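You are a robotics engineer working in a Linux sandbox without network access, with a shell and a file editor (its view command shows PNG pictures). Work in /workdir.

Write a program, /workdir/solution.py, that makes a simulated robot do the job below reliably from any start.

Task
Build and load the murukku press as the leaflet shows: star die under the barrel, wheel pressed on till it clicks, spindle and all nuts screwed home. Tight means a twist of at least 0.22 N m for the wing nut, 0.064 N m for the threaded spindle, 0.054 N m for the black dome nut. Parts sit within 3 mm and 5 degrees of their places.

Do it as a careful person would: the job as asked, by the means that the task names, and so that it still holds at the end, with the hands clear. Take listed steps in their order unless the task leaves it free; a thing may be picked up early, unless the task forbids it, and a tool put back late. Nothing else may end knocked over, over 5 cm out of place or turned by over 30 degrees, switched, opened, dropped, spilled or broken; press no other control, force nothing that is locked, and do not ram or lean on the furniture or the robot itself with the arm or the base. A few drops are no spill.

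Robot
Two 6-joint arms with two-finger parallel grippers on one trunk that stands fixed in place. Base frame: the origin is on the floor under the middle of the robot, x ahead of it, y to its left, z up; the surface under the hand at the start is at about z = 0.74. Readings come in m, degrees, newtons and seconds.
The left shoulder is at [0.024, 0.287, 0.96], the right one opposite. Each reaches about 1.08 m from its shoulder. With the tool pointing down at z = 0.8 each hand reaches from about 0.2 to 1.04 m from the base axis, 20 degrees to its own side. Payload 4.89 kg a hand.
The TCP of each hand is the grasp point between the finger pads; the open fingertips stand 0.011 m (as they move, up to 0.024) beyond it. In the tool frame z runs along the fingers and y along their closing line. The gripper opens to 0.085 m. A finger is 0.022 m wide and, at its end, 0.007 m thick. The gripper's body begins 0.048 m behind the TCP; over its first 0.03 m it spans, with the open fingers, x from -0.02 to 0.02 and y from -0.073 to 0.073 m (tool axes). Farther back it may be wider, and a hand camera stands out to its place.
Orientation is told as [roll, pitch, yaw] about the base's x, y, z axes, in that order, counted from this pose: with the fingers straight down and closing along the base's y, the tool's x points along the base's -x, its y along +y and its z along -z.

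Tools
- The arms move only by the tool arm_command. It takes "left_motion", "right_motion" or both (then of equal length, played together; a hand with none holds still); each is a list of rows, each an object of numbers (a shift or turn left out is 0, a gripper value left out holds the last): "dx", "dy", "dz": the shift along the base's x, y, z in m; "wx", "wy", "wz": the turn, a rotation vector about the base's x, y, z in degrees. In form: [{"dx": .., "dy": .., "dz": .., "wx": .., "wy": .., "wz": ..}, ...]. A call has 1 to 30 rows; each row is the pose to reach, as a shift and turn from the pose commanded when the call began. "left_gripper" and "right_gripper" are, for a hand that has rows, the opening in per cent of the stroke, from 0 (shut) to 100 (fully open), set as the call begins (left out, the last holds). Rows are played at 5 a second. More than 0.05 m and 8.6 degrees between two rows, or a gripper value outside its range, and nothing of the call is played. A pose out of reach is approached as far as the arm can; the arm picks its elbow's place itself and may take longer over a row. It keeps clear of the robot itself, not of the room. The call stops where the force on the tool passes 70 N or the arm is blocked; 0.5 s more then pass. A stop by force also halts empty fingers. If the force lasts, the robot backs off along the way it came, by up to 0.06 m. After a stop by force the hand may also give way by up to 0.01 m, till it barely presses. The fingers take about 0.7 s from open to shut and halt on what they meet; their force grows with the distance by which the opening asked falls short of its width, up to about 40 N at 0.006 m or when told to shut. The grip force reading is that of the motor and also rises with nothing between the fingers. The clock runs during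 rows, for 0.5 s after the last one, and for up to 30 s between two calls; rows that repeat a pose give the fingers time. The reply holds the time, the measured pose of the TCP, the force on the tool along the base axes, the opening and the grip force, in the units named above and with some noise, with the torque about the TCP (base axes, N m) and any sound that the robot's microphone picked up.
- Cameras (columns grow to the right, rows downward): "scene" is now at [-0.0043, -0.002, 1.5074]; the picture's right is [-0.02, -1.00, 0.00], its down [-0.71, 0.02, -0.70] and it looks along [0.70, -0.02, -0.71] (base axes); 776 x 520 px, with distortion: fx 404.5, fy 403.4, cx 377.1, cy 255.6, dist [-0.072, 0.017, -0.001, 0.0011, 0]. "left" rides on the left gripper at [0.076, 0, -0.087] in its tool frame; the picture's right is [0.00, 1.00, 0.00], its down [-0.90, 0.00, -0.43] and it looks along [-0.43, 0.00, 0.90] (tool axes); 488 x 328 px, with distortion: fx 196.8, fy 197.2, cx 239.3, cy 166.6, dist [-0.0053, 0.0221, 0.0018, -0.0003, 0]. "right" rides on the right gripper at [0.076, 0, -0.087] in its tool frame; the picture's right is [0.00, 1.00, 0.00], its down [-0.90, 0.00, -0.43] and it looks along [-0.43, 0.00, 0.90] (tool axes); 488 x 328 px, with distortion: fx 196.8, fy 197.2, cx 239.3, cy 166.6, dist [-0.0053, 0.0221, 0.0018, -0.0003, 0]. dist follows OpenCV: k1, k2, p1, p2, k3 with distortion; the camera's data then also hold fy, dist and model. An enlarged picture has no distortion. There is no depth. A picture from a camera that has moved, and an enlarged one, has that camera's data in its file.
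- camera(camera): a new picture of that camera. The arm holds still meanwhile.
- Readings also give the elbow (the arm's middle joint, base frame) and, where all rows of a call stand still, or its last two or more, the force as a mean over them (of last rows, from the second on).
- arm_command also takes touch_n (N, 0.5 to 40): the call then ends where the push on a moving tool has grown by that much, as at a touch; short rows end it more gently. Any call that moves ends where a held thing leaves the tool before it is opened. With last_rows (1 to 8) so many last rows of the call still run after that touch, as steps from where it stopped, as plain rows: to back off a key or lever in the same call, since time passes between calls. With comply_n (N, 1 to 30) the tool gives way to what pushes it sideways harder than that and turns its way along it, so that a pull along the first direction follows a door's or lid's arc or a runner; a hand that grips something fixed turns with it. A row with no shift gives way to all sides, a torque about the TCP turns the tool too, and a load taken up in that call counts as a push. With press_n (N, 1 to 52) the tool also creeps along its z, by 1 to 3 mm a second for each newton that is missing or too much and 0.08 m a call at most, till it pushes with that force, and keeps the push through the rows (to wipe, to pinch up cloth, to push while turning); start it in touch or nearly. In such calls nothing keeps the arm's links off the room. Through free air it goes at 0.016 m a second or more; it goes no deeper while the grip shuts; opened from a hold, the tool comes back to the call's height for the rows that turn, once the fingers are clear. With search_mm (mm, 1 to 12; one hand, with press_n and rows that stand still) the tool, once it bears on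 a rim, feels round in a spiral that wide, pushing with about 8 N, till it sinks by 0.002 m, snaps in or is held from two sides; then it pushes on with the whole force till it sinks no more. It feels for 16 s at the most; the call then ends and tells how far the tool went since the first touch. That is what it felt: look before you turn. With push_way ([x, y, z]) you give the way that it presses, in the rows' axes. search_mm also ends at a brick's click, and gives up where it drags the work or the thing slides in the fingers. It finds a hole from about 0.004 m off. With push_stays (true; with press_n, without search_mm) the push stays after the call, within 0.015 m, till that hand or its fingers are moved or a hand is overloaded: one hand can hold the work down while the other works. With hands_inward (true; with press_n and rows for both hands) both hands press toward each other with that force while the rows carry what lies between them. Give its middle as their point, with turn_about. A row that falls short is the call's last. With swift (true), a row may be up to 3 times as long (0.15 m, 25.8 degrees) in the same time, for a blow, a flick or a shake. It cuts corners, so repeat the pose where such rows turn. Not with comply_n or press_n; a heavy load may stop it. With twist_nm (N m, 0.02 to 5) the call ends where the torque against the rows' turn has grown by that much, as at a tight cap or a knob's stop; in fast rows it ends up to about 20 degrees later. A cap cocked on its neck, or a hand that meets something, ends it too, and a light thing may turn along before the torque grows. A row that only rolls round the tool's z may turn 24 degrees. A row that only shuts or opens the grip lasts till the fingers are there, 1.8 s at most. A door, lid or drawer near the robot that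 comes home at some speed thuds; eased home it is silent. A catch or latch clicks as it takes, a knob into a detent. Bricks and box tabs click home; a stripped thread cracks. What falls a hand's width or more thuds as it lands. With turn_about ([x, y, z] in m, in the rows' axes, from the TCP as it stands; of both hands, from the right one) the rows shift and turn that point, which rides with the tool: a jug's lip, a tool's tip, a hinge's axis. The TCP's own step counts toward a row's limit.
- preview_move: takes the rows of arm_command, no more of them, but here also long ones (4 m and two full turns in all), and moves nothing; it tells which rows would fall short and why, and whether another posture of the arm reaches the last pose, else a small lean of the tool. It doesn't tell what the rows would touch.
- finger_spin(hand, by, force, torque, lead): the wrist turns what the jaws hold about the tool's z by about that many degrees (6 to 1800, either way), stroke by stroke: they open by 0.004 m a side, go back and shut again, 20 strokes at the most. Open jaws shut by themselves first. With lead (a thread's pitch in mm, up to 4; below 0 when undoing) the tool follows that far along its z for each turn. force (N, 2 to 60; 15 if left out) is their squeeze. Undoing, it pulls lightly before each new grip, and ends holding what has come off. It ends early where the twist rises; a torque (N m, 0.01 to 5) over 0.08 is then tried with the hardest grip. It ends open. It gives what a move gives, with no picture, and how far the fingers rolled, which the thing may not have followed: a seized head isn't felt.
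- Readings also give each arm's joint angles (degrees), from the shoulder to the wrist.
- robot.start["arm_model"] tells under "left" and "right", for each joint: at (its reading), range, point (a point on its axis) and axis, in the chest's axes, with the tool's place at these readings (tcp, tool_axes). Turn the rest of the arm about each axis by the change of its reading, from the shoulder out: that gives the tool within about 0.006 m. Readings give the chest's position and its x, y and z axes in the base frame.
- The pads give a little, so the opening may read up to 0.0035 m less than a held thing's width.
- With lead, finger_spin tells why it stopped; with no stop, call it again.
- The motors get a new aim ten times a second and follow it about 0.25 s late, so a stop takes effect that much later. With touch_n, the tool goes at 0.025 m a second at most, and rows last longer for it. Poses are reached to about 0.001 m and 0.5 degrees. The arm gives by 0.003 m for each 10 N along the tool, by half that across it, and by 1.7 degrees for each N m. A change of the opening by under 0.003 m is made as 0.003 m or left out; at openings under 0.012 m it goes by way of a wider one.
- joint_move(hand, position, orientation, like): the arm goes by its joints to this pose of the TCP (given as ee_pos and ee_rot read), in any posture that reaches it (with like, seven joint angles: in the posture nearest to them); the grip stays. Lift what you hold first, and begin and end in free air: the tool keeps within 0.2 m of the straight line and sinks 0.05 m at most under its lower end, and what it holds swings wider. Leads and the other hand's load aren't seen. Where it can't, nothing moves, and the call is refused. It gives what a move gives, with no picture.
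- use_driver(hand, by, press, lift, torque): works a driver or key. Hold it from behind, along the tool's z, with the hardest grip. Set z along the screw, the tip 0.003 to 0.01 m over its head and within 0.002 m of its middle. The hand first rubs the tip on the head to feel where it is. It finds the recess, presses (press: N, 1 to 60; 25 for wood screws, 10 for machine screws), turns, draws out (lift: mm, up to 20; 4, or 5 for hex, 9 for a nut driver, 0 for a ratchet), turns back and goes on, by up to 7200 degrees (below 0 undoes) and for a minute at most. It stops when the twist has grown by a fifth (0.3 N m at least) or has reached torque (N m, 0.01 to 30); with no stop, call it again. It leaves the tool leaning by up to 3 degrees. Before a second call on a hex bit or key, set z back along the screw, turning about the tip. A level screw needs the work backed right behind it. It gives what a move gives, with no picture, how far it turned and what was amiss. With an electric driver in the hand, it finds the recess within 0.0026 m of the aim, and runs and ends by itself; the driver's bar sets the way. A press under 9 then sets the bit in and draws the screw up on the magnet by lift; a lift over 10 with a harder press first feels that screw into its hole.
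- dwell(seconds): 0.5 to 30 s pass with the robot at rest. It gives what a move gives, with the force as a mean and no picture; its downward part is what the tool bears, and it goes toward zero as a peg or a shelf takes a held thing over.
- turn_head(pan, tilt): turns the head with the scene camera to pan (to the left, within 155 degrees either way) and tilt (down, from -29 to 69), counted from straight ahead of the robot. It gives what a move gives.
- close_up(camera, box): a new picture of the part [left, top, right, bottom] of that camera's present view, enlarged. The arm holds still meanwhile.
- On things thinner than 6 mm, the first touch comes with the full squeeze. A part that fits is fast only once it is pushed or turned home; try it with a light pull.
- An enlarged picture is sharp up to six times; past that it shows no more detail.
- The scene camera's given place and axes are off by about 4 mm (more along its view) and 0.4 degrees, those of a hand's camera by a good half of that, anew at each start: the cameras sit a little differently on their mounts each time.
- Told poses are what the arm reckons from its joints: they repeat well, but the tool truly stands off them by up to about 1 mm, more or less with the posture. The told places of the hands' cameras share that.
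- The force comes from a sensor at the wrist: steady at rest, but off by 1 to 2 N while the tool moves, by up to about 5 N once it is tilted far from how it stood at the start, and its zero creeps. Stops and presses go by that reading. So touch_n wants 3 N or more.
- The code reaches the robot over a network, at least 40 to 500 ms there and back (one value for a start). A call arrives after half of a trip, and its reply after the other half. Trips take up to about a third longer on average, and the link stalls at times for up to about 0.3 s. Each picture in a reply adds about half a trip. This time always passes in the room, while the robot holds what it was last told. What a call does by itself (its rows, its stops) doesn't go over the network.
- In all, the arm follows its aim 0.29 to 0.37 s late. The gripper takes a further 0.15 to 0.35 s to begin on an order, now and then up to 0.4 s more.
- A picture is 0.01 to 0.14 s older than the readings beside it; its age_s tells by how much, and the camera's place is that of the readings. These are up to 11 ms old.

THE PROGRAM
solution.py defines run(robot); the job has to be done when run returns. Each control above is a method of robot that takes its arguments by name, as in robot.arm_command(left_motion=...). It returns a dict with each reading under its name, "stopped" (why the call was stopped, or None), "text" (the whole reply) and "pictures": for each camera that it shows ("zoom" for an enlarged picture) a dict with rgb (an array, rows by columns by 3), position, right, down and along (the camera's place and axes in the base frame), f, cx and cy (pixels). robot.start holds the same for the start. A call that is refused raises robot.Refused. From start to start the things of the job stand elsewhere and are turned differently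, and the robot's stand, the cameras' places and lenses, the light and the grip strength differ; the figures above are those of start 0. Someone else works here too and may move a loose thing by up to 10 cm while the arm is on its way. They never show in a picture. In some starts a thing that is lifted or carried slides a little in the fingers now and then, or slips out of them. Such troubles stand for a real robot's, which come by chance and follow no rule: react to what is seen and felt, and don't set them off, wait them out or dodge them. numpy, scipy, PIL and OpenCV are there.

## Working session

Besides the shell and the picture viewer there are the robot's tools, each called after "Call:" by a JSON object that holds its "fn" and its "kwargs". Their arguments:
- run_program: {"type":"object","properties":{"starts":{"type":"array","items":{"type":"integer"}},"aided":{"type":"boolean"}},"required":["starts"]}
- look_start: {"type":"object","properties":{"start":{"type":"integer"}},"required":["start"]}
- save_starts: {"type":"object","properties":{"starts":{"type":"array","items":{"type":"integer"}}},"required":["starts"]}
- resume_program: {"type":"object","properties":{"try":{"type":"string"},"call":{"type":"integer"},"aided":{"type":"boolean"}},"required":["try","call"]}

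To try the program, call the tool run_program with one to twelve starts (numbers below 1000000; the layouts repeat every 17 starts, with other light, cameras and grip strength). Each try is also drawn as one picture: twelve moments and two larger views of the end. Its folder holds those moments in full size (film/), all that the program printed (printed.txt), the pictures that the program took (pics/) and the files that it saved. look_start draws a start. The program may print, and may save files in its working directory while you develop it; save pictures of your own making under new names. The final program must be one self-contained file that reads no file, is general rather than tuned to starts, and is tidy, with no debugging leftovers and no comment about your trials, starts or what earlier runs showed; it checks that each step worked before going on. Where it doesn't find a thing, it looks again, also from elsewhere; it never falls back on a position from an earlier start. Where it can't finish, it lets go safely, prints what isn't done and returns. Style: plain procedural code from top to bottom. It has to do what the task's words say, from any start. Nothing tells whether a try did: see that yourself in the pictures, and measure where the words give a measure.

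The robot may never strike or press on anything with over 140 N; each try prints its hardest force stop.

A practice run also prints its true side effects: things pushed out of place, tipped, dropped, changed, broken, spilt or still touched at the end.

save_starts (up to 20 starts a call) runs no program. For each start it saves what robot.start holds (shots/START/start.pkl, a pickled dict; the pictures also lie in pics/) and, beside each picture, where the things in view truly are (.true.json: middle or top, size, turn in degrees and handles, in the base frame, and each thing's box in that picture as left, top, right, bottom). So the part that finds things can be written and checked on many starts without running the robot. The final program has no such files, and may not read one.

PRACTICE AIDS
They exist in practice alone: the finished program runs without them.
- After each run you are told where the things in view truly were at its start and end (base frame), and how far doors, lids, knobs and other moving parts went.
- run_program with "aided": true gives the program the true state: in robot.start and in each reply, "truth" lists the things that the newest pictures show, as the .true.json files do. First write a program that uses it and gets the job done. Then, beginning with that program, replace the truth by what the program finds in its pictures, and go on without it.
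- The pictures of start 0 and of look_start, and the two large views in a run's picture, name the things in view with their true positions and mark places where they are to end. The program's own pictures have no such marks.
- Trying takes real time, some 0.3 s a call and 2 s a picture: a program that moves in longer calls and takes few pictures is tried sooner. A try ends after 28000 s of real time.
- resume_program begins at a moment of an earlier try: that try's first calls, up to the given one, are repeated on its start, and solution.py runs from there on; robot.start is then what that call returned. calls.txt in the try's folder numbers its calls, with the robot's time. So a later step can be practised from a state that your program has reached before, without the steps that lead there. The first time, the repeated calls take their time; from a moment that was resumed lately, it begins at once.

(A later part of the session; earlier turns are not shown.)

```bash
cd /workdir && cat src/f_move.py src/g_look.py
```

```text
# ---------------------------------------------------------------- moving

class Trouble(Exception):
    """Something didn't go as it should."""


PARKED = {"left": shift(0.42, 0.55, 1.12) @ DOWN, "right": shift(0.42, -0.55, 1.12) @ DOWN}
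ROW_KEYS = ("dx", "dy", "dz", "wx", "wy", "wz")
AMPLE, ARM_GIVE = 20 * MM, 0.3 * MM


def tool_of(cell, hand):
    T = shift(*cell.now[hand + "_ee_pos"])
    T[:3, :3] = Rotation.from_euler("xyz", cell.now[hand + "_ee_rot"], degrees=True).as_matrix()
    return T @ DOWN


def width_of(cell, hand):
    return cell.now[hand + "_width"]


def play(cell, hand, poses, width=None, **options):
    """One call of the arm through these poses; gives the reason for a stop, if there was one."""
    start = cell.aim[hand]
    rows = (np.r_[pose[:3, 3] - start[:3, 3], turn_between(start, pose)] for pose in poses)
    options[hand + "_motion"] = [dict(zip(ROW_KEYS, map(float, row))) for row in rows]
    if width is not None:
        options[hand + "_gripper"] = float(np.interp(width / MM, (0, 20.8, 43.2, 85.3), (0, 25, 50, 100)))
    cell.now = cell.robot.arm_command(**options)
    tool = tool_of(cell, hand)
    if cell.now["stopped"] or "search_mm" in options:
        cell.aim[hand] = tool
    elif "press_n" in options:
        cell.aim[hand] = moved_to(poses[-1], (*poses[-1][:2, 3], tool[2, 3] - ARM_GIVE * options["press_n"]))
    else:
        cell.aim[hand] = poses[-1]
    return cell.now["stopped"]


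def follow(cell, hand, poses, width=None, **options):
    for first in range(0, len(poses), 30):
        stop = play(cell, hand, poses[first:first + 30], None if first else width, **options)
        if stop:
            return stop
    return None


def part_way(A, B, share):
    return shift(*share * (B[:3, 3] - A[:3, 3])) @ turned_about(A, A[:3, 3], share * turn_between(A, B))


def straight(A, B, step, degrees=6):
    """Poses along the straight way from A to B."""
    count = int(max(np.linalg.norm(B[:3, 3] - A[:3, 3]) / step, np.linalg.norm(turn_between(A, B)) / degrees)) + 1
    return [part_way(A, B, share) for share in np.arange(1, count + 1) / count]


def slide(cell, hand, *goals, step=12 * MM, **options):
    """Moves straight to each of the goals in turn."""
    corners = [cell.aim[hand], *goals]
    return follow(cell, hand, [pose for A, B in zip(corners, goals) for pose in straight(A, B, step) + [B]], **options)


def set_width(cell, hand, width):
    play(cell, hand, [cell.aim[hand]], width)


def obstacles(cell, without=()):
    clouds = [apply(thing.pose, KINDS[thing.name].cloud) for thing in cell.things if not any(
        thing is other for other in without)]
    return cKDTree(np.concatenate([cell.fixed] + clouds), balanced_tree=False, compact_nodes=False)


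def clearance(cell, tree, hand, tool, width, load=np.zeros((0, 3))):
    """The room to spare round the arm, its gripper and the points of its load; below 0 it won't do."""
    q = joints_for(hand, tool)
    if q is None:
        return -1.0
    frames = arm_frames(hand, q)
    elbow, wrist, centre = (T[:3, 3] for T in frames[1:4])
    side = frames[0][:3, 1] * (1 if hand == "right" else -1)
    knee = wrist + WRIST_SIDE * side
    links = [(elbow, wrist), (wrist - 0.02 * side, knee), (knee + 0.2 * (knee - centre), centre),
             (centre - 0.02 * tool[:3, 2], centre + 0.07 * tool[:3, 2])]
    groups = [(apply(tool, np.concatenate([apply(frame, FINGER_POINTS) for frame in finger_frames(width)])), 1.6 * MM),
              (apply(tool, BODY_POINTS), 9 * MM), (apply(tool, load), 1.6 * MM),
              (np.concatenate([between(a, b, 0.03) for a, b in links]), 60 * MM)]
    room = min(np.min(points[:, 2] - ground(cell, points), initial=1) - margin for points, margin in groups)
    for points, margin in groups:
        if room > 0 and len(points):
            room = min(room, tree.query(points, distance_upper_bound=margin + min(room, AMPLE))[0].min() - margin)
    return min(room, AMPLE)


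def leg(hand, A, B):
    """Poses close together from A to B, turning as the joints would, and straight if the arm's reach allows."""
    start, end = joints_for(hand, A, 8), joints_for(hand, B, 8)
    count = int(max(np.linalg.norm(B[:3, 3] - A[:3, 3]) / (10 * MM), np.abs(end - start).sum() / 3.4)) + 1
    shares = np.arange(1, count + 1) / count
    swung = [arm_frames(hand, start + share * (end - start))[-1] for share in shares]
    direct = [moved_to(T, A[:3, 3] + share * (B[:3, 3] - A[:3, 3])) for T, share in zip(swung, shares)]
    return direct if all(joints_for(hand, T) is not None for T in direct[::3]) else swung


def raised(hand, tool, height, front=None):
    """The tool at this height, drawn back to the front line if one is given, and as far as its reach needs."""
    home = unit((sided(hand, shift(*SHOULDER))[:3, 3] - tool[:3, 3]) * (1, 1, 0))
    x, y, _ = tool[:3, 3]
    poses = (moved_to(tool, (min(x, front or x), y, height) + back * home) for back in np.arange(0, 0.2, 0.02))
    return next((pose for pose in poses if joints_for(hand, pose) is not None), tool)


def rows_along(start, legs):
    """Thins the poses of the legs out to rows, with a pause at each corner."""
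    rows = [start]
    for poses in legs:
        for pose, after in zip(poses, poses[1:]):
            if (np.linalg.norm(after[:3, 3] - rows[-1][:3, 3]) > 40 * MM
                    or np.linalg.norm(turn_between(rows[-1], after)) > 7):
                rows.append(pose)
        rows += [poses[-1]] * 2
    return rows[1:]


def travel(cell, hand, goal, width=None):
    """Takes the hand, with what it holds, to the goal by the shortest way that keeps clear of everything."""
    other = HANDS[hand == "left"]
    if goal is not PARKED[hand] and np.linalg.norm(tool_of(cell, other)[:3, 3] - PARKED[other][:3, 3]) > 0.02:
        travel(cell, other, PARKED[other])
    start, held = tool_of(cell, hand), cell.held if cell.held and cell.held.hand == hand else None
    if joints_for(hand, start, 8) is None or joints_for(hand, goal, 8) is None:
        raise Trouble("a pose is out of reach")
    tree = obstacles(cell, [held.thing] if held else [])
    load = apply(inverse(held.grasp), KINDS[held.thing.name].sparse) if held else np.zeros((0, 3))
    opening = max(width_of(cell, hand), width or 0)
    ends = min(clearance(cell, tree, hand, pose, opening, load) for pose in (start, goal))
    routes = [[start, goal]]
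    for rise in (0, 0.03, 0.07, 0.12, 0.18):
        height, front = max(start[2, 3], goal[2, 3]) + rise, cell.base[0, 3] - 0.16
        up, over = (raised(hand, pose, height) for pose in (start, goal))
        before = [raised(hand, pose, height, front) for pose in (start, goal)]
        routes += [[start, up, over, goal], [start, up, *before, over, goal]]
    best = (np.inf, None)
    for route in routes:
        corners = [B for A, B in zip([None] + route, route) if A is None or not np.allclose(A, B, atol=1e-5)]
        cost = sum(np.linalg.norm(B[:3, 3] - A[:3, 3]) + 0.02 for A, B in zip(corners, corners[1:]))
        legs = [leg(hand, A, B) for A, B in zip(corners, corners[1:])] if cost < best[0] else []
        for pose in itertools.chain(*legs):
            room = clearance(cell, tree, hand, pose, opening, load)
            cost += np.inf if room < min(ends - MM, 0) else 0.1 * (1 - max(room, 0) / AMPLE) ** 2
            if cost >= best[0]:
                break
        best = min(best, (cost, legs), key=lambda pair: pair[0])
    if best[1] is None:
        raise Trouble("there is no clear way for the arm")
    stop = follow(cell, hand, rows_along(start, best[1]), width) if best[1] else None
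    if stop:
        raise Trouble(f"the arm was stopped on its way ({stop})")
    cell.aim[hand] = part_way(cell.aim[hand], tool_of(cell, hand), 0.5)


# ---------------------------------------------------------------- looking

HAND_PICTURE = {"f": 197.0, "centre": np.array([239.3, 166.6]), "rgb": np.zeros((328, 488, 0))}


def box_round(view, points):
    """The part of the view, in its proportions, that shows these points."""
    size = np.array(view["rgb"].shape[1::-1]) - 1
    pixels = np.clip(project(view, points), 0, size)
    half = size / 2 * np.clip(np.max(np.ptp(pixels, axis=0) / size), 1 / 6, 1)
    middle = np.clip((pixels.min(0) + pixels.max(0)) / 2, half, size - half)
    return [int(round(value)) for value in (*(middle - half), *(middle + half))]


def gripper_blocks(tool, width):
    return [(FINGER, tool @ frame) for frame in finger_frames(width)]


def photo(cell, hand, points, without=None):
    """An enlarged picture of the points from the hand's camera."""
    tool = tool_of(cell, hand)
    frame = box_round(HAND_PICTURE | {"eye": tool @ CAMERA @ cell.lens[hand]}, points)
    picture = cell.robot.close_up(camera=hand, box=frame)["pictures"]["zoom"]
    return make_view(picture, cell.lens[hand], gripper_blocks(tool, width_of(cell, hand))) | {"hand": hand}


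def around(point, size):
    return point + size * unit(grid(1, 1, 1, 1))


def calibrate(cell, hand):
    """Finds roughly how the camera sits on its mount, from where it sees the open finger pads."""
    if width_of(cell, hand) < STROKE - MM:
        set_width(cell, hand, STROKE)
    tool = tool_of(cell, hand)
    views = [photo(cell, hand, around(apply(tool, MM * np.array([5, side * 46, -8])), 27 * MM)) | {"blocks": []}
             for side in SIDES]
    guesses = [tool @ shift(z=z * MM) for z in range(-6, 7, 2)]
    seen, _, share = locate(views, PAD_EDGES, guesses, grid(7, 6, 1, 0.5), 0.4 * MM, 5, (2, 2, 3, 0.2, 0.2, 0.2),
                            CAMERA)
    if share < 0.6:
        raise Trouble(f"the {hand} camera doesn't show its fingers")
    cell.lens[hand] = inverse(views[0]["eye"]) @ tool @ inverse(seen) @ views[0]["eye"]
    return [(view | {"eye": view["eye"] @ cell.lens[hand]}, PAD_EDGES, tool) for view in views]


def adjust(cell, pads, views):
    """Fits the base's pose and both cameras' mounts together to the pictures of the pads and of the base."""
    def corrected(view, x):
        return view | {"eye": view["eye"] @ nudge(x[6:12] if view["hand"] == "left" else x[12:])}

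    def scenes(x):
        return [(corrected(view, x), *rest) for view, *rest in pads + [(view, BASE, cell.base @ nudge(x)) for view in views]]

    x, _ = refine(scenes, (4, 4, 4, 0.1, 0.1, 0.5) + (2, 2, 2, 0.4, 0.4, 0.4) * 2, (8, 6, 4, 3, 3, 2, 2, 2))
    cell.base = cell.base @ nudge(x)
    cell.lens = {"left": cell.lens["left"] @ nudge(x[6:12]), "right": cell.lens["right"] @ nudge(x[12:])}
    note_fixtures(cell)
    return [corrected(view, x) for view in views]


def scene_view(cell, points=None):
    picture = cell.robot.camera(camera="scene")["pictures"]["scene"]
    if points is not None:
        picture = cell.robot.close_up(camera="scene", box=box_round(make_view(picture), points))["pictures"]["zoom"]
    return make_view(picture)


def find_base(cell, mat_height):
    """The green base and the leaflet's stand, as the head sees them."""
    view = scene_view(cell, [(x, y, mat_height) for x in (0.5, 1.1) for y in (-0.55, 0.55)])
    _, _, stats, middles = cv2.connectedComponentsWithStats(colour_mask(view, "green").astype(np.uint8))
    for patch in np.argsort(-stats[1:, 4])[:4] + 1:
        point = at_height(view, middles[patch], mat_height + 20 * MM) - 20 * MM * Z
        guesses = [shift(*point) @ turn(Z, yaw) for yaw in range(-45, 46, 5)]
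        base, _, share = locate([view], BASE, guesses, grid(30, 30, 0, 2), 2 * MM, 3, (5, 5, 1, 0.1, 0.1, 4))
        if share > 0.5:
            cell.base = base
            view = scene_view(cell, apply(base, [(0.1, -0.5, 0), (0.1, 0.6, 0), (0.45, 0.6, 0.3)]))
            guesses = [base @ shift(0.2, y, -0.009) @ turn(Z, yaw) @ turn(Y, 32)
                       for y in (-0.25, 0, 0.25) for yaw in range(-30, 31, 5)]
            cell.leaflet = locate([view], LEAFLET, guesses, grid(100, 140, 0, 5), 5 * MM, 6, (10, 10, 0.1, 0.1, 3, 5))[0]
            return True
    return False


def note_fixtures(cell):
    cell.fixed = np.r_[apply(cell.base, surface(BASE + HOLDERS, 2 * MM)), apply(cell.leaflet, surface(LEAFLET, 5 * MM))]


def take_bearings(cell):
    for pan in (None, 0, 25, -25):
        if pan is not None:
            cell.now = cell.robot.turn_head(pan=pan, tilt=45)
        if find_base(cell, TABLE_HEIGHT + BOARD_THICKNESS):
            return note_fixtures(cell)
    raise Trouble("the base of the press isn't to be seen")


def survey(cell, back=0.135, height=0.33, stations=(0.42, 0.14)):
    """Both hands fly over the board; gives their pictures."""
    views = []
    for hand, side in zip(HANDS, SIDES):
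        for y in side * np.array(stations):
            spot = apply(cell.base, (-back, y, height))
            poses = (moved_to(turn(Y, -lean) @ DOWN, spot) for lean in range(4, 50, 4))
            travel(cell, hand, next(pose for pose in poses if joints_for(hand, pose) is not None), STROKE)
            for ends in ((-0.28, -0.04), (-0.1, 0.2)):
                views.append(photo(cell, hand, apply(cell.base, [(x, y + dy, 0) for x in ends for dy in (-0.2, 0.2)])))
    return views


def viewpoints(cell, hand, points, without, yaw):
    """Two poses from which the hand's camera sees the points well, and from different sides."""
    middle, tree, blocks = points.mean(0), obstacles(cell), scenery(cell, without)
    choices = []
    for slant, side in [(8, 180)] + list(itertools.product((22, 38), (180, 140, 220, 100, 260, 50, 310))):
        way = (turn(Z, side) @ turn(Y, slant))[:3, 2]
        shown = np.mean(~np.any([hidden(shape, apply(inverse(pose), points), apply(inverse(pose), middle + 0.3 * way))
                                 for shape, pose in blocks], 0))
        for distance, lean in itertools.product((0.23, 0.28, 0.34, 0.42), (-10, 0, 10, 20, 30)):
            tool = turn(Y, -lean) @ turn(Z, yaw) @ DOWN
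            tool = moved_to(tool, middle + distance * way - (tool @ CAMERA)[:3, 3])
            u, v = project(HAND_PICTURE | {"eye": tool @ CAMERA}, middle)
            if 80 < u < 400 and 55 < v < 190 and clearance(cell, tree, hand, tool, STROKE) > 12 * MM:
                choices.append((shown - 1.5 * distance - 0.001 * abs(side - 180), way, tool))
                break
    pairs = [(a[0] + b[0] + 0.02 * min(angle(a[1], b[1]), 32), a[2], b[2]) for a, b in itertools.combinations(choices, 2)]
    if not pairs:
        raise Trouble("there is no place to look from")
    here = tool_of(cell, hand)[:3, 3]
    return sorted(max(pairs, key=lambda pair: pair[0])[1:], key=lambda tool: np.linalg.norm(tool[:3, 3] - here))


def nearer_hand(cell, point):
    """The hand on the point's side; near the middle, the one that is at work."""
    busy = [hand for hand in HANDS if np.linalg.norm(tool_of(cell, hand)[:3, 3] - PARKED[hand][:3, 3]) > 0.02]
    return busy[0] if busy and abs(point[1]) < 0.08 else HANDS[int(point[1] < 0)]


def two_views(cell, points, size, without=None, hand=None, yaw=0):
    middle = points.mean(0)
    hand, views = hand or nearer_hand(cell, middle), []
    for tool in viewpoints(cell, hand, points, without, yaw):
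        travel(cell, hand, tool, STROKE)
        view = photo(cell, hand, around(middle, size))
        views.append(view | {"blocks": view["blocks"] + scenery(cell, without)})
    return views


def views_of(cell, thing):
    part = KINDS[thing.name]
    points = apply(thing.pose, part.sparse[::len(part.sparse) // 40])
    return prepared(two_views(cell, points, 1.15 * part.radius + 14 * MM, thing), part, middle_of(thing))


def read_slots(views, die):
    """Notes whether a steel die has slots rather than holes, and lays its y axis along them."""
    span = MM * np.arange(-16, 16.1, 0.25)
    floor = apply(die.pose, np.dstack([*np.meshgrid(span, span), np.full((len(span),) * 2, 3 * MM)]))
    view = max(views, key=lambda view: unit(view["eye"][:3, 3] - die.pose[:3, 3]) @ die.pose[:3, 2])
    gy, gx = np.gradient(sample(view["tone"], project(view, floor)).mean(2))
    inside = np.hypot(*np.meshgrid(span, span)) < 16 * MM
    grain = np.sum((gx + 1j * gy)[inside] ** 2) / np.sum((gx ** 2 + gy ** 2)[inside])
    die.slotted = abs(grain) > 0.5
    die.pose = die.pose @ turn(Z, np.degrees(np.angle(grain)) / 2)


def read_tab(views, pan):
    """The pan is nearly square: its black tab tells which way round it lies."""
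    shape, tab = KINDS[pan.name].shape, MM * np.array([[(-54, y, 29) for y in range(-12, 13, 3)]])
    pose = min((pan.pose @ turn(Z, yaw) for yaw in (0, 90, 180, 270)), key=lambda pose: sum(
        sample(view["tone"], project(view, apply(pose, tab))).mean() for view in views))
    pan.pose = locate(views, shape, [pose], grid(3, 3, 2, 1), MM, 1, (2, 2, 1, 1, 1, 2))[0]


def inspect(cell, thing):
    """Measures a loose part from close by; False if it isn't where it was thought to be."""
    part, views = KINDS[thing.name], views_of(cell, thing)
    guesses = resting_poses(cell, part, middle_of(thing), 6) + [thing.pose] * bool(part.homes)
    pose, _, share = locate(views, part.shape, guesses, grid(10, 10, 2, 1), MM, 6, (3, 3, 0.7, 2, 2, 5))
    if share < (0.3 if part.ridged else 0.45):
        return False
    thing.pose = pose
    if thing.name == "steel die":
        read_slots(views, thing)
    if thing.name == "catch pan":
        read_tab(views, thing)
    return True


def find(cell, name):
    """A loose part of this kind, freshly measured. One that isn't in its place is searched for."""
    searches = [{}, {"back": 0.04, "height": 0.31, "stations": (0.5, 0.27, 0.04)},
                {"back": 0.24, "height": 0.3, "stations": (0.33, 0.05)}]
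    while True:
        for thing in [thing for thing in cell.things if thing.name == name and not thing.fitted]:
            if inspect(cell, thing):
                return thing
            cell.things = [other for other in cell.things if other is not thing]
        if not searches:
            raise Trouble(f"the {name} isn't to be found")
        spot_parts(cell, survey(cell, **searches.pop(0)))


def get_ready(cell):
    """Measures the cameras, the base and all the parts that can be seen."""
    pads = []
    for hand in HANDS:
        pads += calibrate(cell, hand)
        follow(cell, hand, rows_along(tool_of(cell, hand), [leg(hand, tool_of(cell, hand), PARKED[hand])]))
    take_bearings(cell)
    wide, close = survey(cell), []
    cell.base = locate(wide, BASE, [cell.base], grid(12, 12, 9, 1.5), 1.3 * MM, 1, (4, 4, 4, 0.1, 0.1, 1))[0]
    note_fixtures(cell)
    for hand, yaw in (("right", 0), ("right", -110), ("left", 0), ("left", 110)):
        views = two_views(cell, apply(cell.base, MM * circle(40, DECK_TOP + 5, 12)), 0.1, hand=hand, yaw=yaw)
        close += [view | {"blocks": view["blocks"][:2]} for view in views]
    cell.base = locate(close, BASE, [cell.base], grid(3, 3, 4, 1), MM, 1, (3, 3, 3, 0.1, 0.1, 0.5))[0]
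    spot_parts(cell, adjust(cell, pads, wide + close)[:len(wide)])
```

```bash
cd /workdir && cat src/h_handle.py src/i_screw.py src/j_job.py
```

```text
# ---------------------------------------------------------------- planning grasps

ANY_TILT, SMALL_TILT = range(0, 91, 5), range(0, 31, 5)
BACK_OFF, RELEASE_GAP = 45 * MM, 7 * MM


def seat(pose, yaws=ALL_ROUND, entry=0, drop=0, tilts=SMALL_TILT, grips=None, way_in=None, thread=None,
         back_off=BACK_OFF):
    """A place for a part. It is guided over the last entry mm and let go drop mm above the place;
    tilts are the allowed angles between the fingers and the part's axis."""
    return SimpleNamespace(pose=pose, yaws=yaws, entry=entry * MM, drop=drop * MM, tilts=tilts, grips=grips,
                           thread=thread, back_off=back_off, way_in=MM * np.array(way_in or [(0, 0, entry + 35), (0, 0, entry + 7)]))


def grasps(part, place):
    """(cost, tool pose on the part, width), cheapest first."""
    found = []
    for (rank, (point, width, bite, sides)), tilt in itertools.product(enumerate(part.grips[:place.grips]), place.tilts):
        for way, aside, side in itertools.product(SIDES[:1 + (tilt > 0)], (0, 4, -4)[:1 + 2 * (tilt > 0)], sides):
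            grasp = shift(*MM * np.array(point)) @ turn(Z, side) @ turn(Y, way * tilt) @ DOWN
            found.append((tilt / 25 + 0.5 * rank + abs(aside) / 20,
                          grasp @ shift(aside * MM, 0, bite * MM - fingertip(width * MM)), width * MM))
    return sorted(found, key=lambda choice: choice[0])


def awkwardness(cell, tree, hand, stations):
    """How ill the arm suits these (tool, width) pairs; infinite if one of them won't do."""
    joints = [joints_for(hand, tool) for tool, _ in stations]
    if any(q is None for q in joints):
        return np.inf
    room = AMPLE
    for tool, width in stations:
        room = min(room, clearance(cell, tree, hand, tool, width))
        if room < 0:
            return np.inf
    return (0.6 * max(1 - room / (5 * MM), 0) + max(1 - min(q[2] for q in joints) / 25, 0)
            + 0.3 * (joints[0][5] / 170) ** 4 + 0.5 * (angle(stations[0][0][:3, 2], -Z) / 45) ** 2)


def lift_of(cell, thing):
    """How far the part must rise to be free of its holder."""
    return 50 * MM if thing.name == "spindle" and thing.pose[2, 2] > 0.9 else 35 * MM


def plan_move(cell, thing, seats, without=()):
    """The best hand, grasp and seat for taking the part straight to one of the seats, or None."""
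    part, tree = KINDS[thing.name], obstacles(cell, [thing, *without])
    own, known = cKDTree(part.cloud), {}
    loose = [apply(other.pose, KINDS[other.name].cloud) for other in cell.things
             if not other.fitted and not any(other is spared for spared in (thing, *without))]
    loose = cKDTree(np.concatenate(loose + [np.zeros((1, 3))]))
    goals = [(place, place.pose @ turn(Z, yaw)) for place in seats for yaw in place.yaws]
    goals = [(place, goal) for place, goal in goals if all(
        loose.query(apply(goal, part.sparse) + step, distance_upper_bound=5 * MM)[0].min() > 4 * MM
        for step in between(place.way_in[0], place.way_in[-1], 15 * MM))]

    def fits(grasp, opening):
        points = np.concatenate([apply(frame, FINGER_POINTS) for frame in finger_frames(opening)] + [BODY_POINTS])
        return all(own.query(apply(grasp @ shift(z=-back * MM), points), distance_upper_bound=2 * MM)[0].min() > 1.6 * MM
                   for back in (0, 12, 24))

    def taking(hand, tool, width, opening):
        stations = [(tool, width)] + [(tool @ shift(z=-share * BACK_OFF), opening) for share in (0, 0.3, 0.6, 1)]
        return awkwardness(cell, tree, hand, stations + [(shift(z=lift_of(cell, thing)) @ tool, width)])

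    def leaving(hand, place, tool, width):
        key = (hand, id(place), width, tuple(np.round(tool, 4).flat))
        if key not in known:
            last = shift(z=place.drop - (place.thread.length if place.thread else 0)) @ tool
            stations = [(last, width)] + [(shift(*step) @ tool, width) for step in place.way_in]
            stations += [(last @ shift(z=-back), width + RELEASE_GAP) for back in np.linspace(0, place.back_off, 3)]
            stations += [(turned_about(shift(*place.way_in[-1]) @ tool, place.pose[:3, 3], place.pose[:3, 2], degrees), width)
                         for degrees in (-65, 65) if place.thread]
            known[key] = awkwardness(cell, tree, hand, stations)
        return known[key]

    best = SimpleNamespace(cost=np.inf)
    for cost, grasp, width in grasps(part, seats[0]) if goals else ():
        tool = thing.pose @ grasp
        if cost >= best.cost:
            break
        for hand, gap in itertools.product(HANDS if tool[2, 2] < -0.4 else (), (14 * MM, RELEASE_GAP)):
            so_far = cost + 0.4 * (gap == RELEASE_GAP)
            so_far += taking(hand, tool, width, width + gap) if so_far < best.cost else 0
            if so_far < best.cost and fits(grasp, width + RELEASE_GAP):
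                for place, goal in goals:
                    total = so_far + leaving(hand, place, goal @ grasp, width)
                    total += 0.1 * np.linalg.norm(turn_between(tool, goal @ grasp)) / 180 if total < best.cost else 0
                    if total < best.cost:
                        best = SimpleNamespace(cost=total, thing=thing, hand=hand, grasp=grasp, width=width,
                                               opening=width + gap, place=place, goal=goal)
    return best if best.cost < np.inf else None


# ---------------------------------------------------------------- picking and placing

def view_of_part(cell, hand, thing, size):
    part = KINDS[thing.name]
    view = photo(cell, hand, around(middle_of(thing), part.radius + size))
    return view | {"blocks": view["blocks"] + scenery(cell, thing)}


def pick(cell, plan):
    thing, hand, part = plan.thing, plan.hand, KINDS[plan.thing.name]
    travel(cell, hand, thing.pose @ plan.grasp @ shift(z=-BACK_OFF), plan.opening)
    views = prepared([view_of_part(cell, hand, thing, 10 * MM)], part, middle_of(thing))
    pose, _, share = locate(views, part.shape, [thing.pose], grid(4, 4, 0, 0.5), 0.5 * MM, 1, (1.5, 1.5, 0.5, 1, 1, 1))
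    if share < (0.2 if part.ridged else 0.35):
        raise Trouble(f"the {thing.name} isn't where it was")
    thing.pose = pose
    tool = pose @ plan.grasp
    if slide(cell, hand, tool @ shift(z=-0.7 * BACK_OFF), tool, step=5 * MM, touch_n=5):
        if np.linalg.norm(tool_of(cell, hand)[:3, 3] - tool[:3, 3]) > 2 * MM:
            slide(cell, hand, tool @ shift(z=-BACK_OFF))
            raise Trouble(f"the fingers met something on their way to the {thing.name}")
    off = inverse(tool) @ tool_of(cell, hand)
    plan.grasp = plan.grasp @ shift(off[0, 3], 0, off[2, 3]) @ turn(Y, turn_between(np.eye(4), off)[1])
    set_width(cell, hand, plan.width - part.give if part.give else 0)
    cell.held = plan
    check_grip(cell)
    plan.looks = in_fingers(cell, view_of_part(cell, hand, thing, 18 * MM))
    slide(cell, hand, shift(z=lift_of(cell, thing)) @ tool, step=8 * MM)
    check_grip(cell)


def check_grip(cell):
    plan = cell.held
    surplus = width_of(cell, plan.hand) - plan.width + KINDS[plan.thing.name].give
    if not -5 * MM < surplus < 3 * MM or cell.now[plan.hand + "_grasp_force"] < 1.5:
        raise Trouble(f"the fingers don't hold the {plan.thing.name}")


def in_fingers(cell, view):
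    """The held part's pose in the tool's frame, as it looks in this picture."""
    plan, part, tool = cell.held, KINDS[cell.held.thing.name], tool_of(cell, cell.held.hand)
    squashed = tool @ np.diag([1, 1 - part.give / plan.width, 1, 1])
    views = prepared([view | {"blocks": view["blocks"][:2]}], part, tool[:3, 3])
    guess, pads = inverse(plan.grasp), plan.grasp @ shift(z=fingertip(plan.width) - 5 * MM)
    pose, _, share = locate(views, part.shape, [squashed @ guess], grid(4, 0, 2, 0.5) @ tool[:3, :3].T, 0.5 * MM, 1,
                            (1.5, 0.5, 0.7, 1, 2, 1), pads)
    if share < (0.2 if part.ridged else 0.3):
        raise Trouble(f"the {plan.thing.name} isn't to be seen in the fingers")
    return inverse(squashed) @ pose


def sight(cell):
    """One picture shows whether the part has slid in the fingers, and how far the press is off its noted place."""
    plan, part = cell.held, KINDS[cell.held.thing.name]
    tool = tool_of(cell, plan.hand)
    plan.thing.pose = tool @ inverse(plan.grasp)
    view = view_of_part(cell, plan.hand, plan.thing, 18 * MM)
    looks = in_fingers(cell, view)
    points = edge_points(part.shape, apply(inverse(tool @ looks), view["eye"][:3, 3]), 2 * MM)[0]
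    before, after = (project(view, apply(tool @ pose, points)) for pose in (plan.looks, looks))
    slid = cKDTree(before).query(after)[0].mean() * pixel_size(view, tool[:3, 3])
    L(f'slid {slid/MM:.2f}', (looks[:3,3]-plan.looks[:3,3])/MM, turn_between(plan.looks,looks))
    if slid > 0.6 * MM:
        plan.grasp, plan.looks = plan.grasp @ plan.looks @ inverse(looks), looks
    view["blocks"].append((part.shape, tool @ looks))
    standing = [(BASE, cell.base)] + [(KINDS[thing.name].shape, thing.pose) for thing in cell.things if thing.fitted]
    x, shares = refine(lambda x: [(view | {"eye": shift(*-x * MM) @ view["eye"]}, *item) for item in standing],
                       (1, 1, 0.4), (8, 6, 4, 3, 2))
    L('base off',x,shares)
    return x * MM


def height_over(cell, goal):
    """How high the held part is above this pose."""
    return (tool_of(cell, cell.held.hand) @ inverse(cell.held.grasp))[2, 3] - goal[2, 3]


def sink(cell, goal, depth, force):
    """Lowers the held part straight down to depth above the goal; whether it got there."""
    hand = cell.held.hand
    slide(cell, hand, shift(z=depth - height_over(cell, goal)) @ cell.aim[hand], step=4 * MM, touch_n=force)
    return height_over(cell, goal) < max(depth, 0) + 1.5 * MM


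def lower(cell, goal):
    """Lowers the held part into its place, feeling for the way in if it lands on a rim."""
    hand, place = cell.held.hand, cell.held.place
    end = place.drop or -1.5 * MM
    inside = max(place.entry - 6 * MM, end)
    slide(cell, hand, shift(z=inside) @ goal @ cell.held.grasp, step=3 * MM, touch_n=4)
    if height_over(cell, goal) > max(inside, 0) + 1.5 * MM:
        play(cell, hand, [cell.aim[hand]] * 3, press_n=8, search_mm=5, push_way=[0, 0, -1])
    if height_over(cell, goal) > max(inside, 0) + 1.5 * MM or (
            height_over(cell, goal) > place.drop + 1.5 * MM and not sink(cell, goal, end, 10)):
        raise Trouble(f"the {cell.held.thing.name} doesn't go in")


def let_go(cell):
    plan = cell.held
    set_width(cell, plan.hand, plan.width + RELEASE_GAP)
    cell.held = None
    slide(cell, plan.hand, cell.aim[plan.hand] @ shift(z=-plan.place.back_off))


def bring(cell):
    """Carries the held part to just before its place, and gives the place as the hand's camera sees it."""
    plan = cell.held
    travel(cell, plan.hand, shift(*plan.place.way_in[0]) @ plan.goal @ plan.grasp)
    check_grip(cell)
    goal = shift(*sight(cell)) @ plan.goal
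    slide(cell, plan.hand, *[shift(*step) @ goal @ plan.grasp for step in plan.place.way_in], step=8 * MM)
    return goal


def put(cell):
    plan = cell.held
    goal = bring(cell)
    lower(cell, goal)
    plan.thing.pose = plan.goal
    let_go(cell)


def seated(cell, thing):
    """Whether the part is seen to be where it was put."""
    part, wanted = KINDS[thing.name], thing.pose
    guesses = [wanted @ turn(Z, yaw) for yaw in (range(0, part.spin, 5) if thing.name in ("wing nut", "wheel") else [0])]
    pose, _, share = locate(views_of(cell, thing), part.shape, guesses, grid(4, 4, 4, 0.7), 0.7 * MM, 1, (2, 2, 2, 3, 3, 3))
    thing.pose = pose
    return share > 0.35 and np.linalg.norm(pose[:3, 3] - wanted[:3, 3]) < 2.5 * MM and angle(pose[:3, 2], Z) < 4


# ---------------------------------------------------------------- screwing

def thread(pitch, length, torque, opening, winged=False):
    """A thread of this pitch and length (mm), to be done up till the twist has grown by torque;
    between strokes the fingers open to opening (mm)."""
    return SimpleNamespace(pitch=pitch * MM, length=length * MM, torque=torque, opening=opening * MM, winged=winged)


def free_turn(plan, way):
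    """How far the arm can turn the part from its goal, anticlockwise for way 1 and clockwise for -1."""
    goal = shift(*plan.place.way_in[-1]) @ plan.goal
    blocked = (a for a in range(5, 360, 5) if joints_for(plan.hand, goal @ turn(Z, way * a) @ plan.grasp) is None)
    return max(next(blocked, 360) - 10, 0)


def stroke(cell, goal, begin, end, step, width, **options):
    """Turns the hand about the goal's axis; begin and end are (degrees clockwise, depth)."""
    plan = cell.held
    step = step if angle(plan.grasp[:3, 2], -Z) < 1 else min(step, 8)
    stations = np.linspace(begin, end, int(abs(end[0] - begin[0]) / step) + 2)
    poses = [goal @ turn(Z, -degrees) @ shift(z=-depth) @ plan.grasp for degrees, depth in stations]
    return follow(cell, plan.hand, [cell.aim[plan.hand]] + poses, width, **options)


def has_taken(cell):
    """A light pull tells whether the thread holds the part."""
    hand = cell.held.hand
    slack, pulls = tool_of(cell, hand), []
    for rise in (0.5, 2.5):
        play(cell, hand, [shift(z=rise * MM) @ slack] * 4)
        pulls.append(-cell.now[hand + "_force"][2])
    L('pull', pulls)
    play(cell, hand, [slack] * 2)
    return pulls[1] - pulls[0] > 2.5


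def screw_in(cell):
    """Sets the held part on its thread and turns it home, stroke by stroke, till it is tight."""
    plan, hand, screw = cell.held, cell.held.hand, cell.held.place.thread
    plan.goal = plan.goal @ turn(Z, free_turn(plan, 1))
    span = 180 if screw.winged else free_turn(plan, -1)
    goal = bring(cell)
    lower(cell, goal)
    goal = moved_to(goal, (*apply(tool_of(cell, hand) @ inverse(plan.grasp), (0, 0, 0))[:2], goal[2, 3]))

    def depth(degrees):
        return min(screw.pitch * degrees / 360, screw.length)

    at = turned = 0
    taken = near = False
    while turned < (360 * (screw.length / screw.pitch + 2.5) if taken else 720):
        end = min(at + 90, span + 90 * screw.winged) if near else span
        step, options = (2, {"twist_nm": screw.torque}) if near else (22, {"twist_nm": 0.08}) if taken else (
            8, {"twist_nm": 0.25, "press_n": 5, "push_way": [0, 0, -1]})
        stop = stroke(cell, goal, (at, depth(turned)), (end, depth(turned + end - at)), step, 0, **options)
        tool = tool_of(cell, hand)
        reached = wrap(heading((goal @ plan.grasp)[:3, 1]) - heading(tool[:3, 1]) - 170) + 170
        at, turned = reached, turned + reached - at
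        L('stroke', f'{at:.0f} {turned:.0f}', rel(tool @ inverse(plan.grasp)), stop)
        check_grip(cell)
        if stop and near:
            plan.thing.pose = moved_to(cell.base, plan.goal[:3, 3]) @ shift(z=-screw.length)
            return turned
        goal = shift(*0.5 * (tool - goal @ turn(Z, -at) @ plan.grasp)[:2, 3]) @ goal
        near, taken = bool(stop) and taken, taken or has_taken(cell)
        start = at - 180 * (at > 175) if screw.winged else 0
        stroke(cell, goal, (at, depth(turned)), (start, depth(turned)), 22, screw.opening)
        at = start
    raise Trouble(f"the {plan.thing.name} doesn't get tight")
# ---------------------------------------------------------------- the job

def new_cell(robot):
    cell = SimpleNamespace(robot=robot, now=robot.start, lens={hand: np.eye(4) for hand in HANDS}, base=None,
                           things=[], held=None)
    cell.aim = {hand: tool_of(cell, hand) for hand in HANDS}
    return cell


def on_base(cell, x, y, z):
    return cell.base @ shift(x * MM, y * MM, z * MM)


def over(cell, name, z):
    """The place at height z over the middle of a part that is fitted."""
    host = [thing for thing in cell.things if thing.name == name and thing.fitted][-1]
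    return moved_to(cell.base, (*middle_of(host)[:2], cell.base[2, 3] + z * MM))


def place_for(cell, thing):
    """The part's seat in the press."""
    side = SIDES[sum(other.fitted and other.name == thing.name for other in cell.things) % 2]
    if thing.name == "catch pan":
        return seat(on_base(cell, -8, 0, PLATE_TOP), [0], way_in=[(-90, 0, 14), (0, 0, 12), (0, 0, 6)])
    if thing.name == "steel die":
        return seat(on_base(cell, 0, SIDE_RING_Y if thing.slotted else -SIDE_RING_Y, PLATE_TOP),
                    (0, 180) if thing.slotted else ALL_ROUND, entry=3, drop=1)
    if thing.name == "star die":
        return seat(on_base(cell, 0, 0, DECK_TOP), entry=4, drop=1)
    if thing.name == "barrel":
        return seat(over(cell, "star die", 55), entry=9)
    if thing.name == "dough":
        return seat(over(cell, "barrel", 55), entry=62, drop=46)
    if thing.name == "piston":
        return seat(over(cell, "barrel", 91), entry=26, drop=3)
    if thing.name == "sleeve":
        return seat(on_base(cell, 0, side * STUD_Y, DECK_TOP), entry=108, drop=2)
    if thing.name == "bridge":
        return seat(on_base(cell, 0, 0, 136), (0, 180), entry=24)
    if thing.name == "washer":
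        return seat(on_base(cell, 0, side * STUD_Y, 148), entry=12, drop=4.5)
    low = [(-25, 0, 12), (0, 0, 9)]
    if thing.name == "wing nut":
        return seat(on_base(cell, 0, side * STUD_Y, 157.5), entry=3, tilts=[0], grips=1, way_in=low, back_off=20 * MM,
                    thread=thread(1.25, 7.1, 0.3, 48, winged=True))
    if thing.name == "spindle":
        return seat(on_base(cell, 0, 0, 139), entry=19, way_in=[(-25, 0, 31), (0, 0, 26)], thread=thread(2, 12, 0.1, 36))
    if thing.name == "wheel":
        return seat(over(cell, "spindle", 200), entry=24, way_in=[(-25, 0, 34), (0, 0, 30)])
    return seat(over(cell, "spindle", 222), entry=3, way_in=low, thread=thread(2, 5.5, 0.09, 32))


def push_pan_home(cell, hand, pan):
    """The shut fingers push the pan by its tab till it meets the back stop."""
    before, behind = (moved_to(tool_of(cell, hand), on_base(cell, x, 0, 50)[:3, 3]) for x in (-87, -64))
    slide(cell, hand, shift(z=25 * MM) @ before, width=0)
    slide(cell, hand, before)
    slide(cell, hand, behind, step=3 * MM, touch_n=4)
    slide(cell, hand, before, shift(z=40 * MM) @ before)
    pan.pose = on_base(cell, 0, 0, PLATE_TOP)


def free_spots(cell, thing):
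    """A few clear places on the front of the board, away from the pan's way in."""
    radius, tree = KINDS[thing.name].radius, obstacles(cell, [thing])
    spots = MM * np.array([(x, y, 0) for x in range(-200, -90, 15) for y in range(-390, 391, 15)])
    if not any(other.fitted for other in cell.things):
        spots = spots[np.abs(spots[:, 1]) > radius + 80 * MM]
    spots = apply(cell.base, spots)
    spots = spots[on_board(cell, spots, radius + 10 * MM)]
    room = tree.query(spots + 10 * MM * Z)[0] - radius
    merit = np.minimum(room, 60 * MM) - 0.05 * np.linalg.norm(spots - thing.pose[:3, 3], axis=1)
    chosen = []
    for i in np.argsort(-merit):
        if room[i] > 15 * MM and all(np.linalg.norm(spots[i] - other) > 0.1 for other in chosen):
            chosen.append(spots[i])
    return chosen[:3]


def upright_seats(cell, thing):
    if thing.name == "spindle":
        return [seat(on_base(cell, *TUBE_AT, 0), entry=TUBE_TOP, tilts=ANY_TILT)]
    return [seat(moved_to(cell.base, spot), range(0, 360, 30), tilts=ANY_TILT) for spot in free_spots(cell, thing)]


def lying_seats(cell, thing):
    """Places at which the part lies as it does now, but with its top toward the robot."""
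    rotation = turn(Z, 180 - heading(thing.pose[:3, 2])) @ moved_to(thing.pose, (0, 0, 0))
    return [seat(resting(cell, KINDS[thing.name], spot, turn(Z, yaw) @ rotation), [0], tilts=ANY_TILT)
            for spot in free_spots(cell, thing) for yaw in (0, 40, -40)]


def set_down(cell, thing, seats):
    """Takes a loose part to one of the seats; False if there is no way."""
    plan = plan_move(cell, thing, seats) if seats else None
    if plan:
        L('setdown plan',plan.hand,f'{plan.cost:.2f}',rel(thing.pose@plan.grasp),'->',rel(plan.goal@plan.grasp))
        pick(cell, plan)
        put(cell)
    return bool(plan)


def take_up(cell, name):
    """Takes up a part in a grasp that suits its seat, after standing it up if need be."""
    for _ in range(4):
        thing = find(cell, name)
        plan = plan_move(cell, thing, [place_for(cell, thing)])
        if plan:
            L('plan',plan.hand,f'{plan.cost:.2f}',rel(thing.pose@plan.grasp),'->',rel(plan.goal@plan.grasp))
            pick(cell, plan)
            return plan
        if not set_down(cell, thing, upright_seats(cell, thing)) and not set_down(cell, thing, lying_seats(cell, thing)):
            break
    raise Trouble(f"there is no way to take the {name}")


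def recover(cell):
    """After trouble: frees the hand and takes it up, out of the way."""
    plan = cell.held
    if plan:
        cell.held = None
        set_width(cell, plan.hand, plan.width + RELEASE_GAP)
```

```bash
cd /workdir && cat dev/build.py dev/m1.py dev/x1.py && ls dev dev/set | head -100
```

```text
"build.py [main.py [state.pkl]] [keep]: with no arguments the final program"
import sys,glob,base64,zlib,re
a=[x for x in sys.argv[1:] if x!='keep']
s=''.join(open(f).read() for f in sorted(glob.glob('/workdir/src/*.py'))).rstrip()+'\n'
if a:
    st=base64.b64encode(zlib.compress(open(a[1],'rb').read())).decode() if len(a)>1 else ''
    first=int(re.search(r'state_(\d+)',a[1]).group(1)) if st else 0
    s+=f'\nKEEP={"keep" in sys.argv}\nSTATE="{st}"\nFIRST={first}\n'+open('/workdir/dev/hooks.py').read()+open(a[0]).read()
compile(s,'s','exec'); open('/workdir/solution.py','w').write(s); print(len(s.split('\n')),'lines')
ORDER=["catch pan","steel die","steel die","star die","barrel","dough","piston","sleeve","sleeve","bridge","washer","washer"]
def dev_main(cell):
    if not STATE:
        get_ready(cell)
        for t in cell.things: L(t.name,rel(t.pose))
        save('ready')
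    for name in ORDER[sum(t.fitted for t in cell.things):]:
      for attempt in range(3):
        L('=====',name)
        try:
            plan=take_up(cell,name); thing=plan.thing; put(cell)
            if name=='catch pan': push_pan_home(cell,plan.hand,thing)
            L('seated',seated(cell,thing)); thing.fitted=True
            save(name.replace(' ','')); break
        except Trouble as e:
            L('TROUBLE',e); recover(cell)
      else: return
    plan=retry(take_up,cell,'wing nut'); hand=plan.hand
    plan.goal=bring(cell); save('nutover')
def retry(f,*a):
    for i in range(3):
        try: return f(*a)
        except Trouble as e: L('TROUBLE',e); recover(a[0])
def dev_main(cell):
    plan=cell.held; hand=plan.hand
    plan.place=place_for(cell,plan.thing); plan.goal=moved_to(plan.goal,plan.place.pose[:3,3])
    L('turned',screw_in(cell)); let_go(cell); L(seated(cell,plan.thing)); plan.thing.fitted=True; save('nut')
    plan=retry(take_up,cell,'spindle')
    L('turned',screw_in(cell)); let_go(cell); L(seated(cell,plan.thing)); plan.thing.fitted=True; save('spindle')
    plan=retry(take_up,cell,'wheel'); hand=plan.hand; goal=bring(cell); save('wheelover')
    L(sink(cell,goal,-8*MM,5),height_over(cell,goal)); photo(cell,hand,around(goal[:3,3],0.05))
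    if height_over(cell,goal)>0.008: play(cell, hand, [cell.aim[hand]] * 3, press_n=8, search_mm=5, push_way=[0, 0, -1])
    L(sink(cell,goal,-8*MM,8),height_over(cell,goal)); photo(cell,hand,around(goal[:3,3],0.05))
    wheel=tool_of(cell,hand)@inverse(plan.grasp); let_go(cell); plan.thing.pose=wheel
    tool=wheel@plan.grasp; tool=moved_to(tool,apply(wheel,[0,0,0.018])-fingertip(0.013)*tool[:3,2])
    slide(cell,hand,shift(z=0.015)@tool,width=0.013); slide(cell,hand,shift(z=-0.003)@tool,step=3*MM,touch_n=4)
    for f in (10,15,20,25,30,36):
        play(cell,hand,[cell.aim[hand]]*6,press_n=f,push_way=[0,0,-1]); L([k for k in cell.now if 'left' not in k and 'right' not in k],cell.now['text'][:0])
    slide(cell,hand,shift(z=0.03)@tool)
    plan.thing.pose=plan.goal; L(seated(cell,plan.thing)); plan.thing.fitted=True; save('wheel')
    plan=retry(take_up,cell,'dome nut'); hand=plan.hand; goal=bring(cell); save('domeover')
    L(sink(cell,goal,-8*MM,5),height_over(cell,goal)); photo(cell,hand,around(goal[:3,3],0.05))
    play(cell, hand, [cell.aim[hand]] * 3, press_n=8, search_mm=5, push_way=[0, 0, -1]); L(height_over(cell,goal))
    h=height_over(cell,goal); plan.goal=shift(z=h)@plan.goal
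    slide(cell,hand,shift(z=0.012)@cell.aim[hand])
    L('turned',screw_in(cell)); let_go(cell); L(seated(cell,plan.thing)); plan.thing.fitted=True; save('dome')
def retry(f,*a):
    for i in range(3):
        try: return f(*a)
        except Trouble as e: L('TROUBLE',e); recover(a[0])
dev:
LL.pkl
base.py
build.py
c2.py
cal.py
cal2.py
coll.py
ev.py
fake.py
fm.py
hooks.py
lg
lib.py
m1.py
mkset.py
mont.py
parts0.py
set
x1.py

dev/set:
1.pkl
10.pkl
10_seen.pkl
10_things.pkl
11.pkl
11_seen.pkl
11_things.pkl
12.pkl
12_seen.pkl
12_things.pkl
13.pkl
13_seen.pkl
13_things.pkl
14.pkl
14_seen.pkl
14_things.pkl
15.pkl
15_seen.pkl
15_things.pkl
16.pkl
16_seen.pkl
16_things.pkl
1_seen.pkl
1_things.pkl
2.pkl
2_seen.pkl
2_things.pkl
3.pkl
3_seen.pkl
3_things.pkl
4.pkl
4_seen.pkl
4_things.pkl
5.pkl
5_seen.pkl
5_things.pkl
6.pkl
6_seen.pkl
6_things.pkl
7.pkl
7_seen.pkl
7_things.pkl
8.pkl
8_seen.pkl
8_things.pkl
9.pkl
9_seen.pkl
9_things.pkl
```

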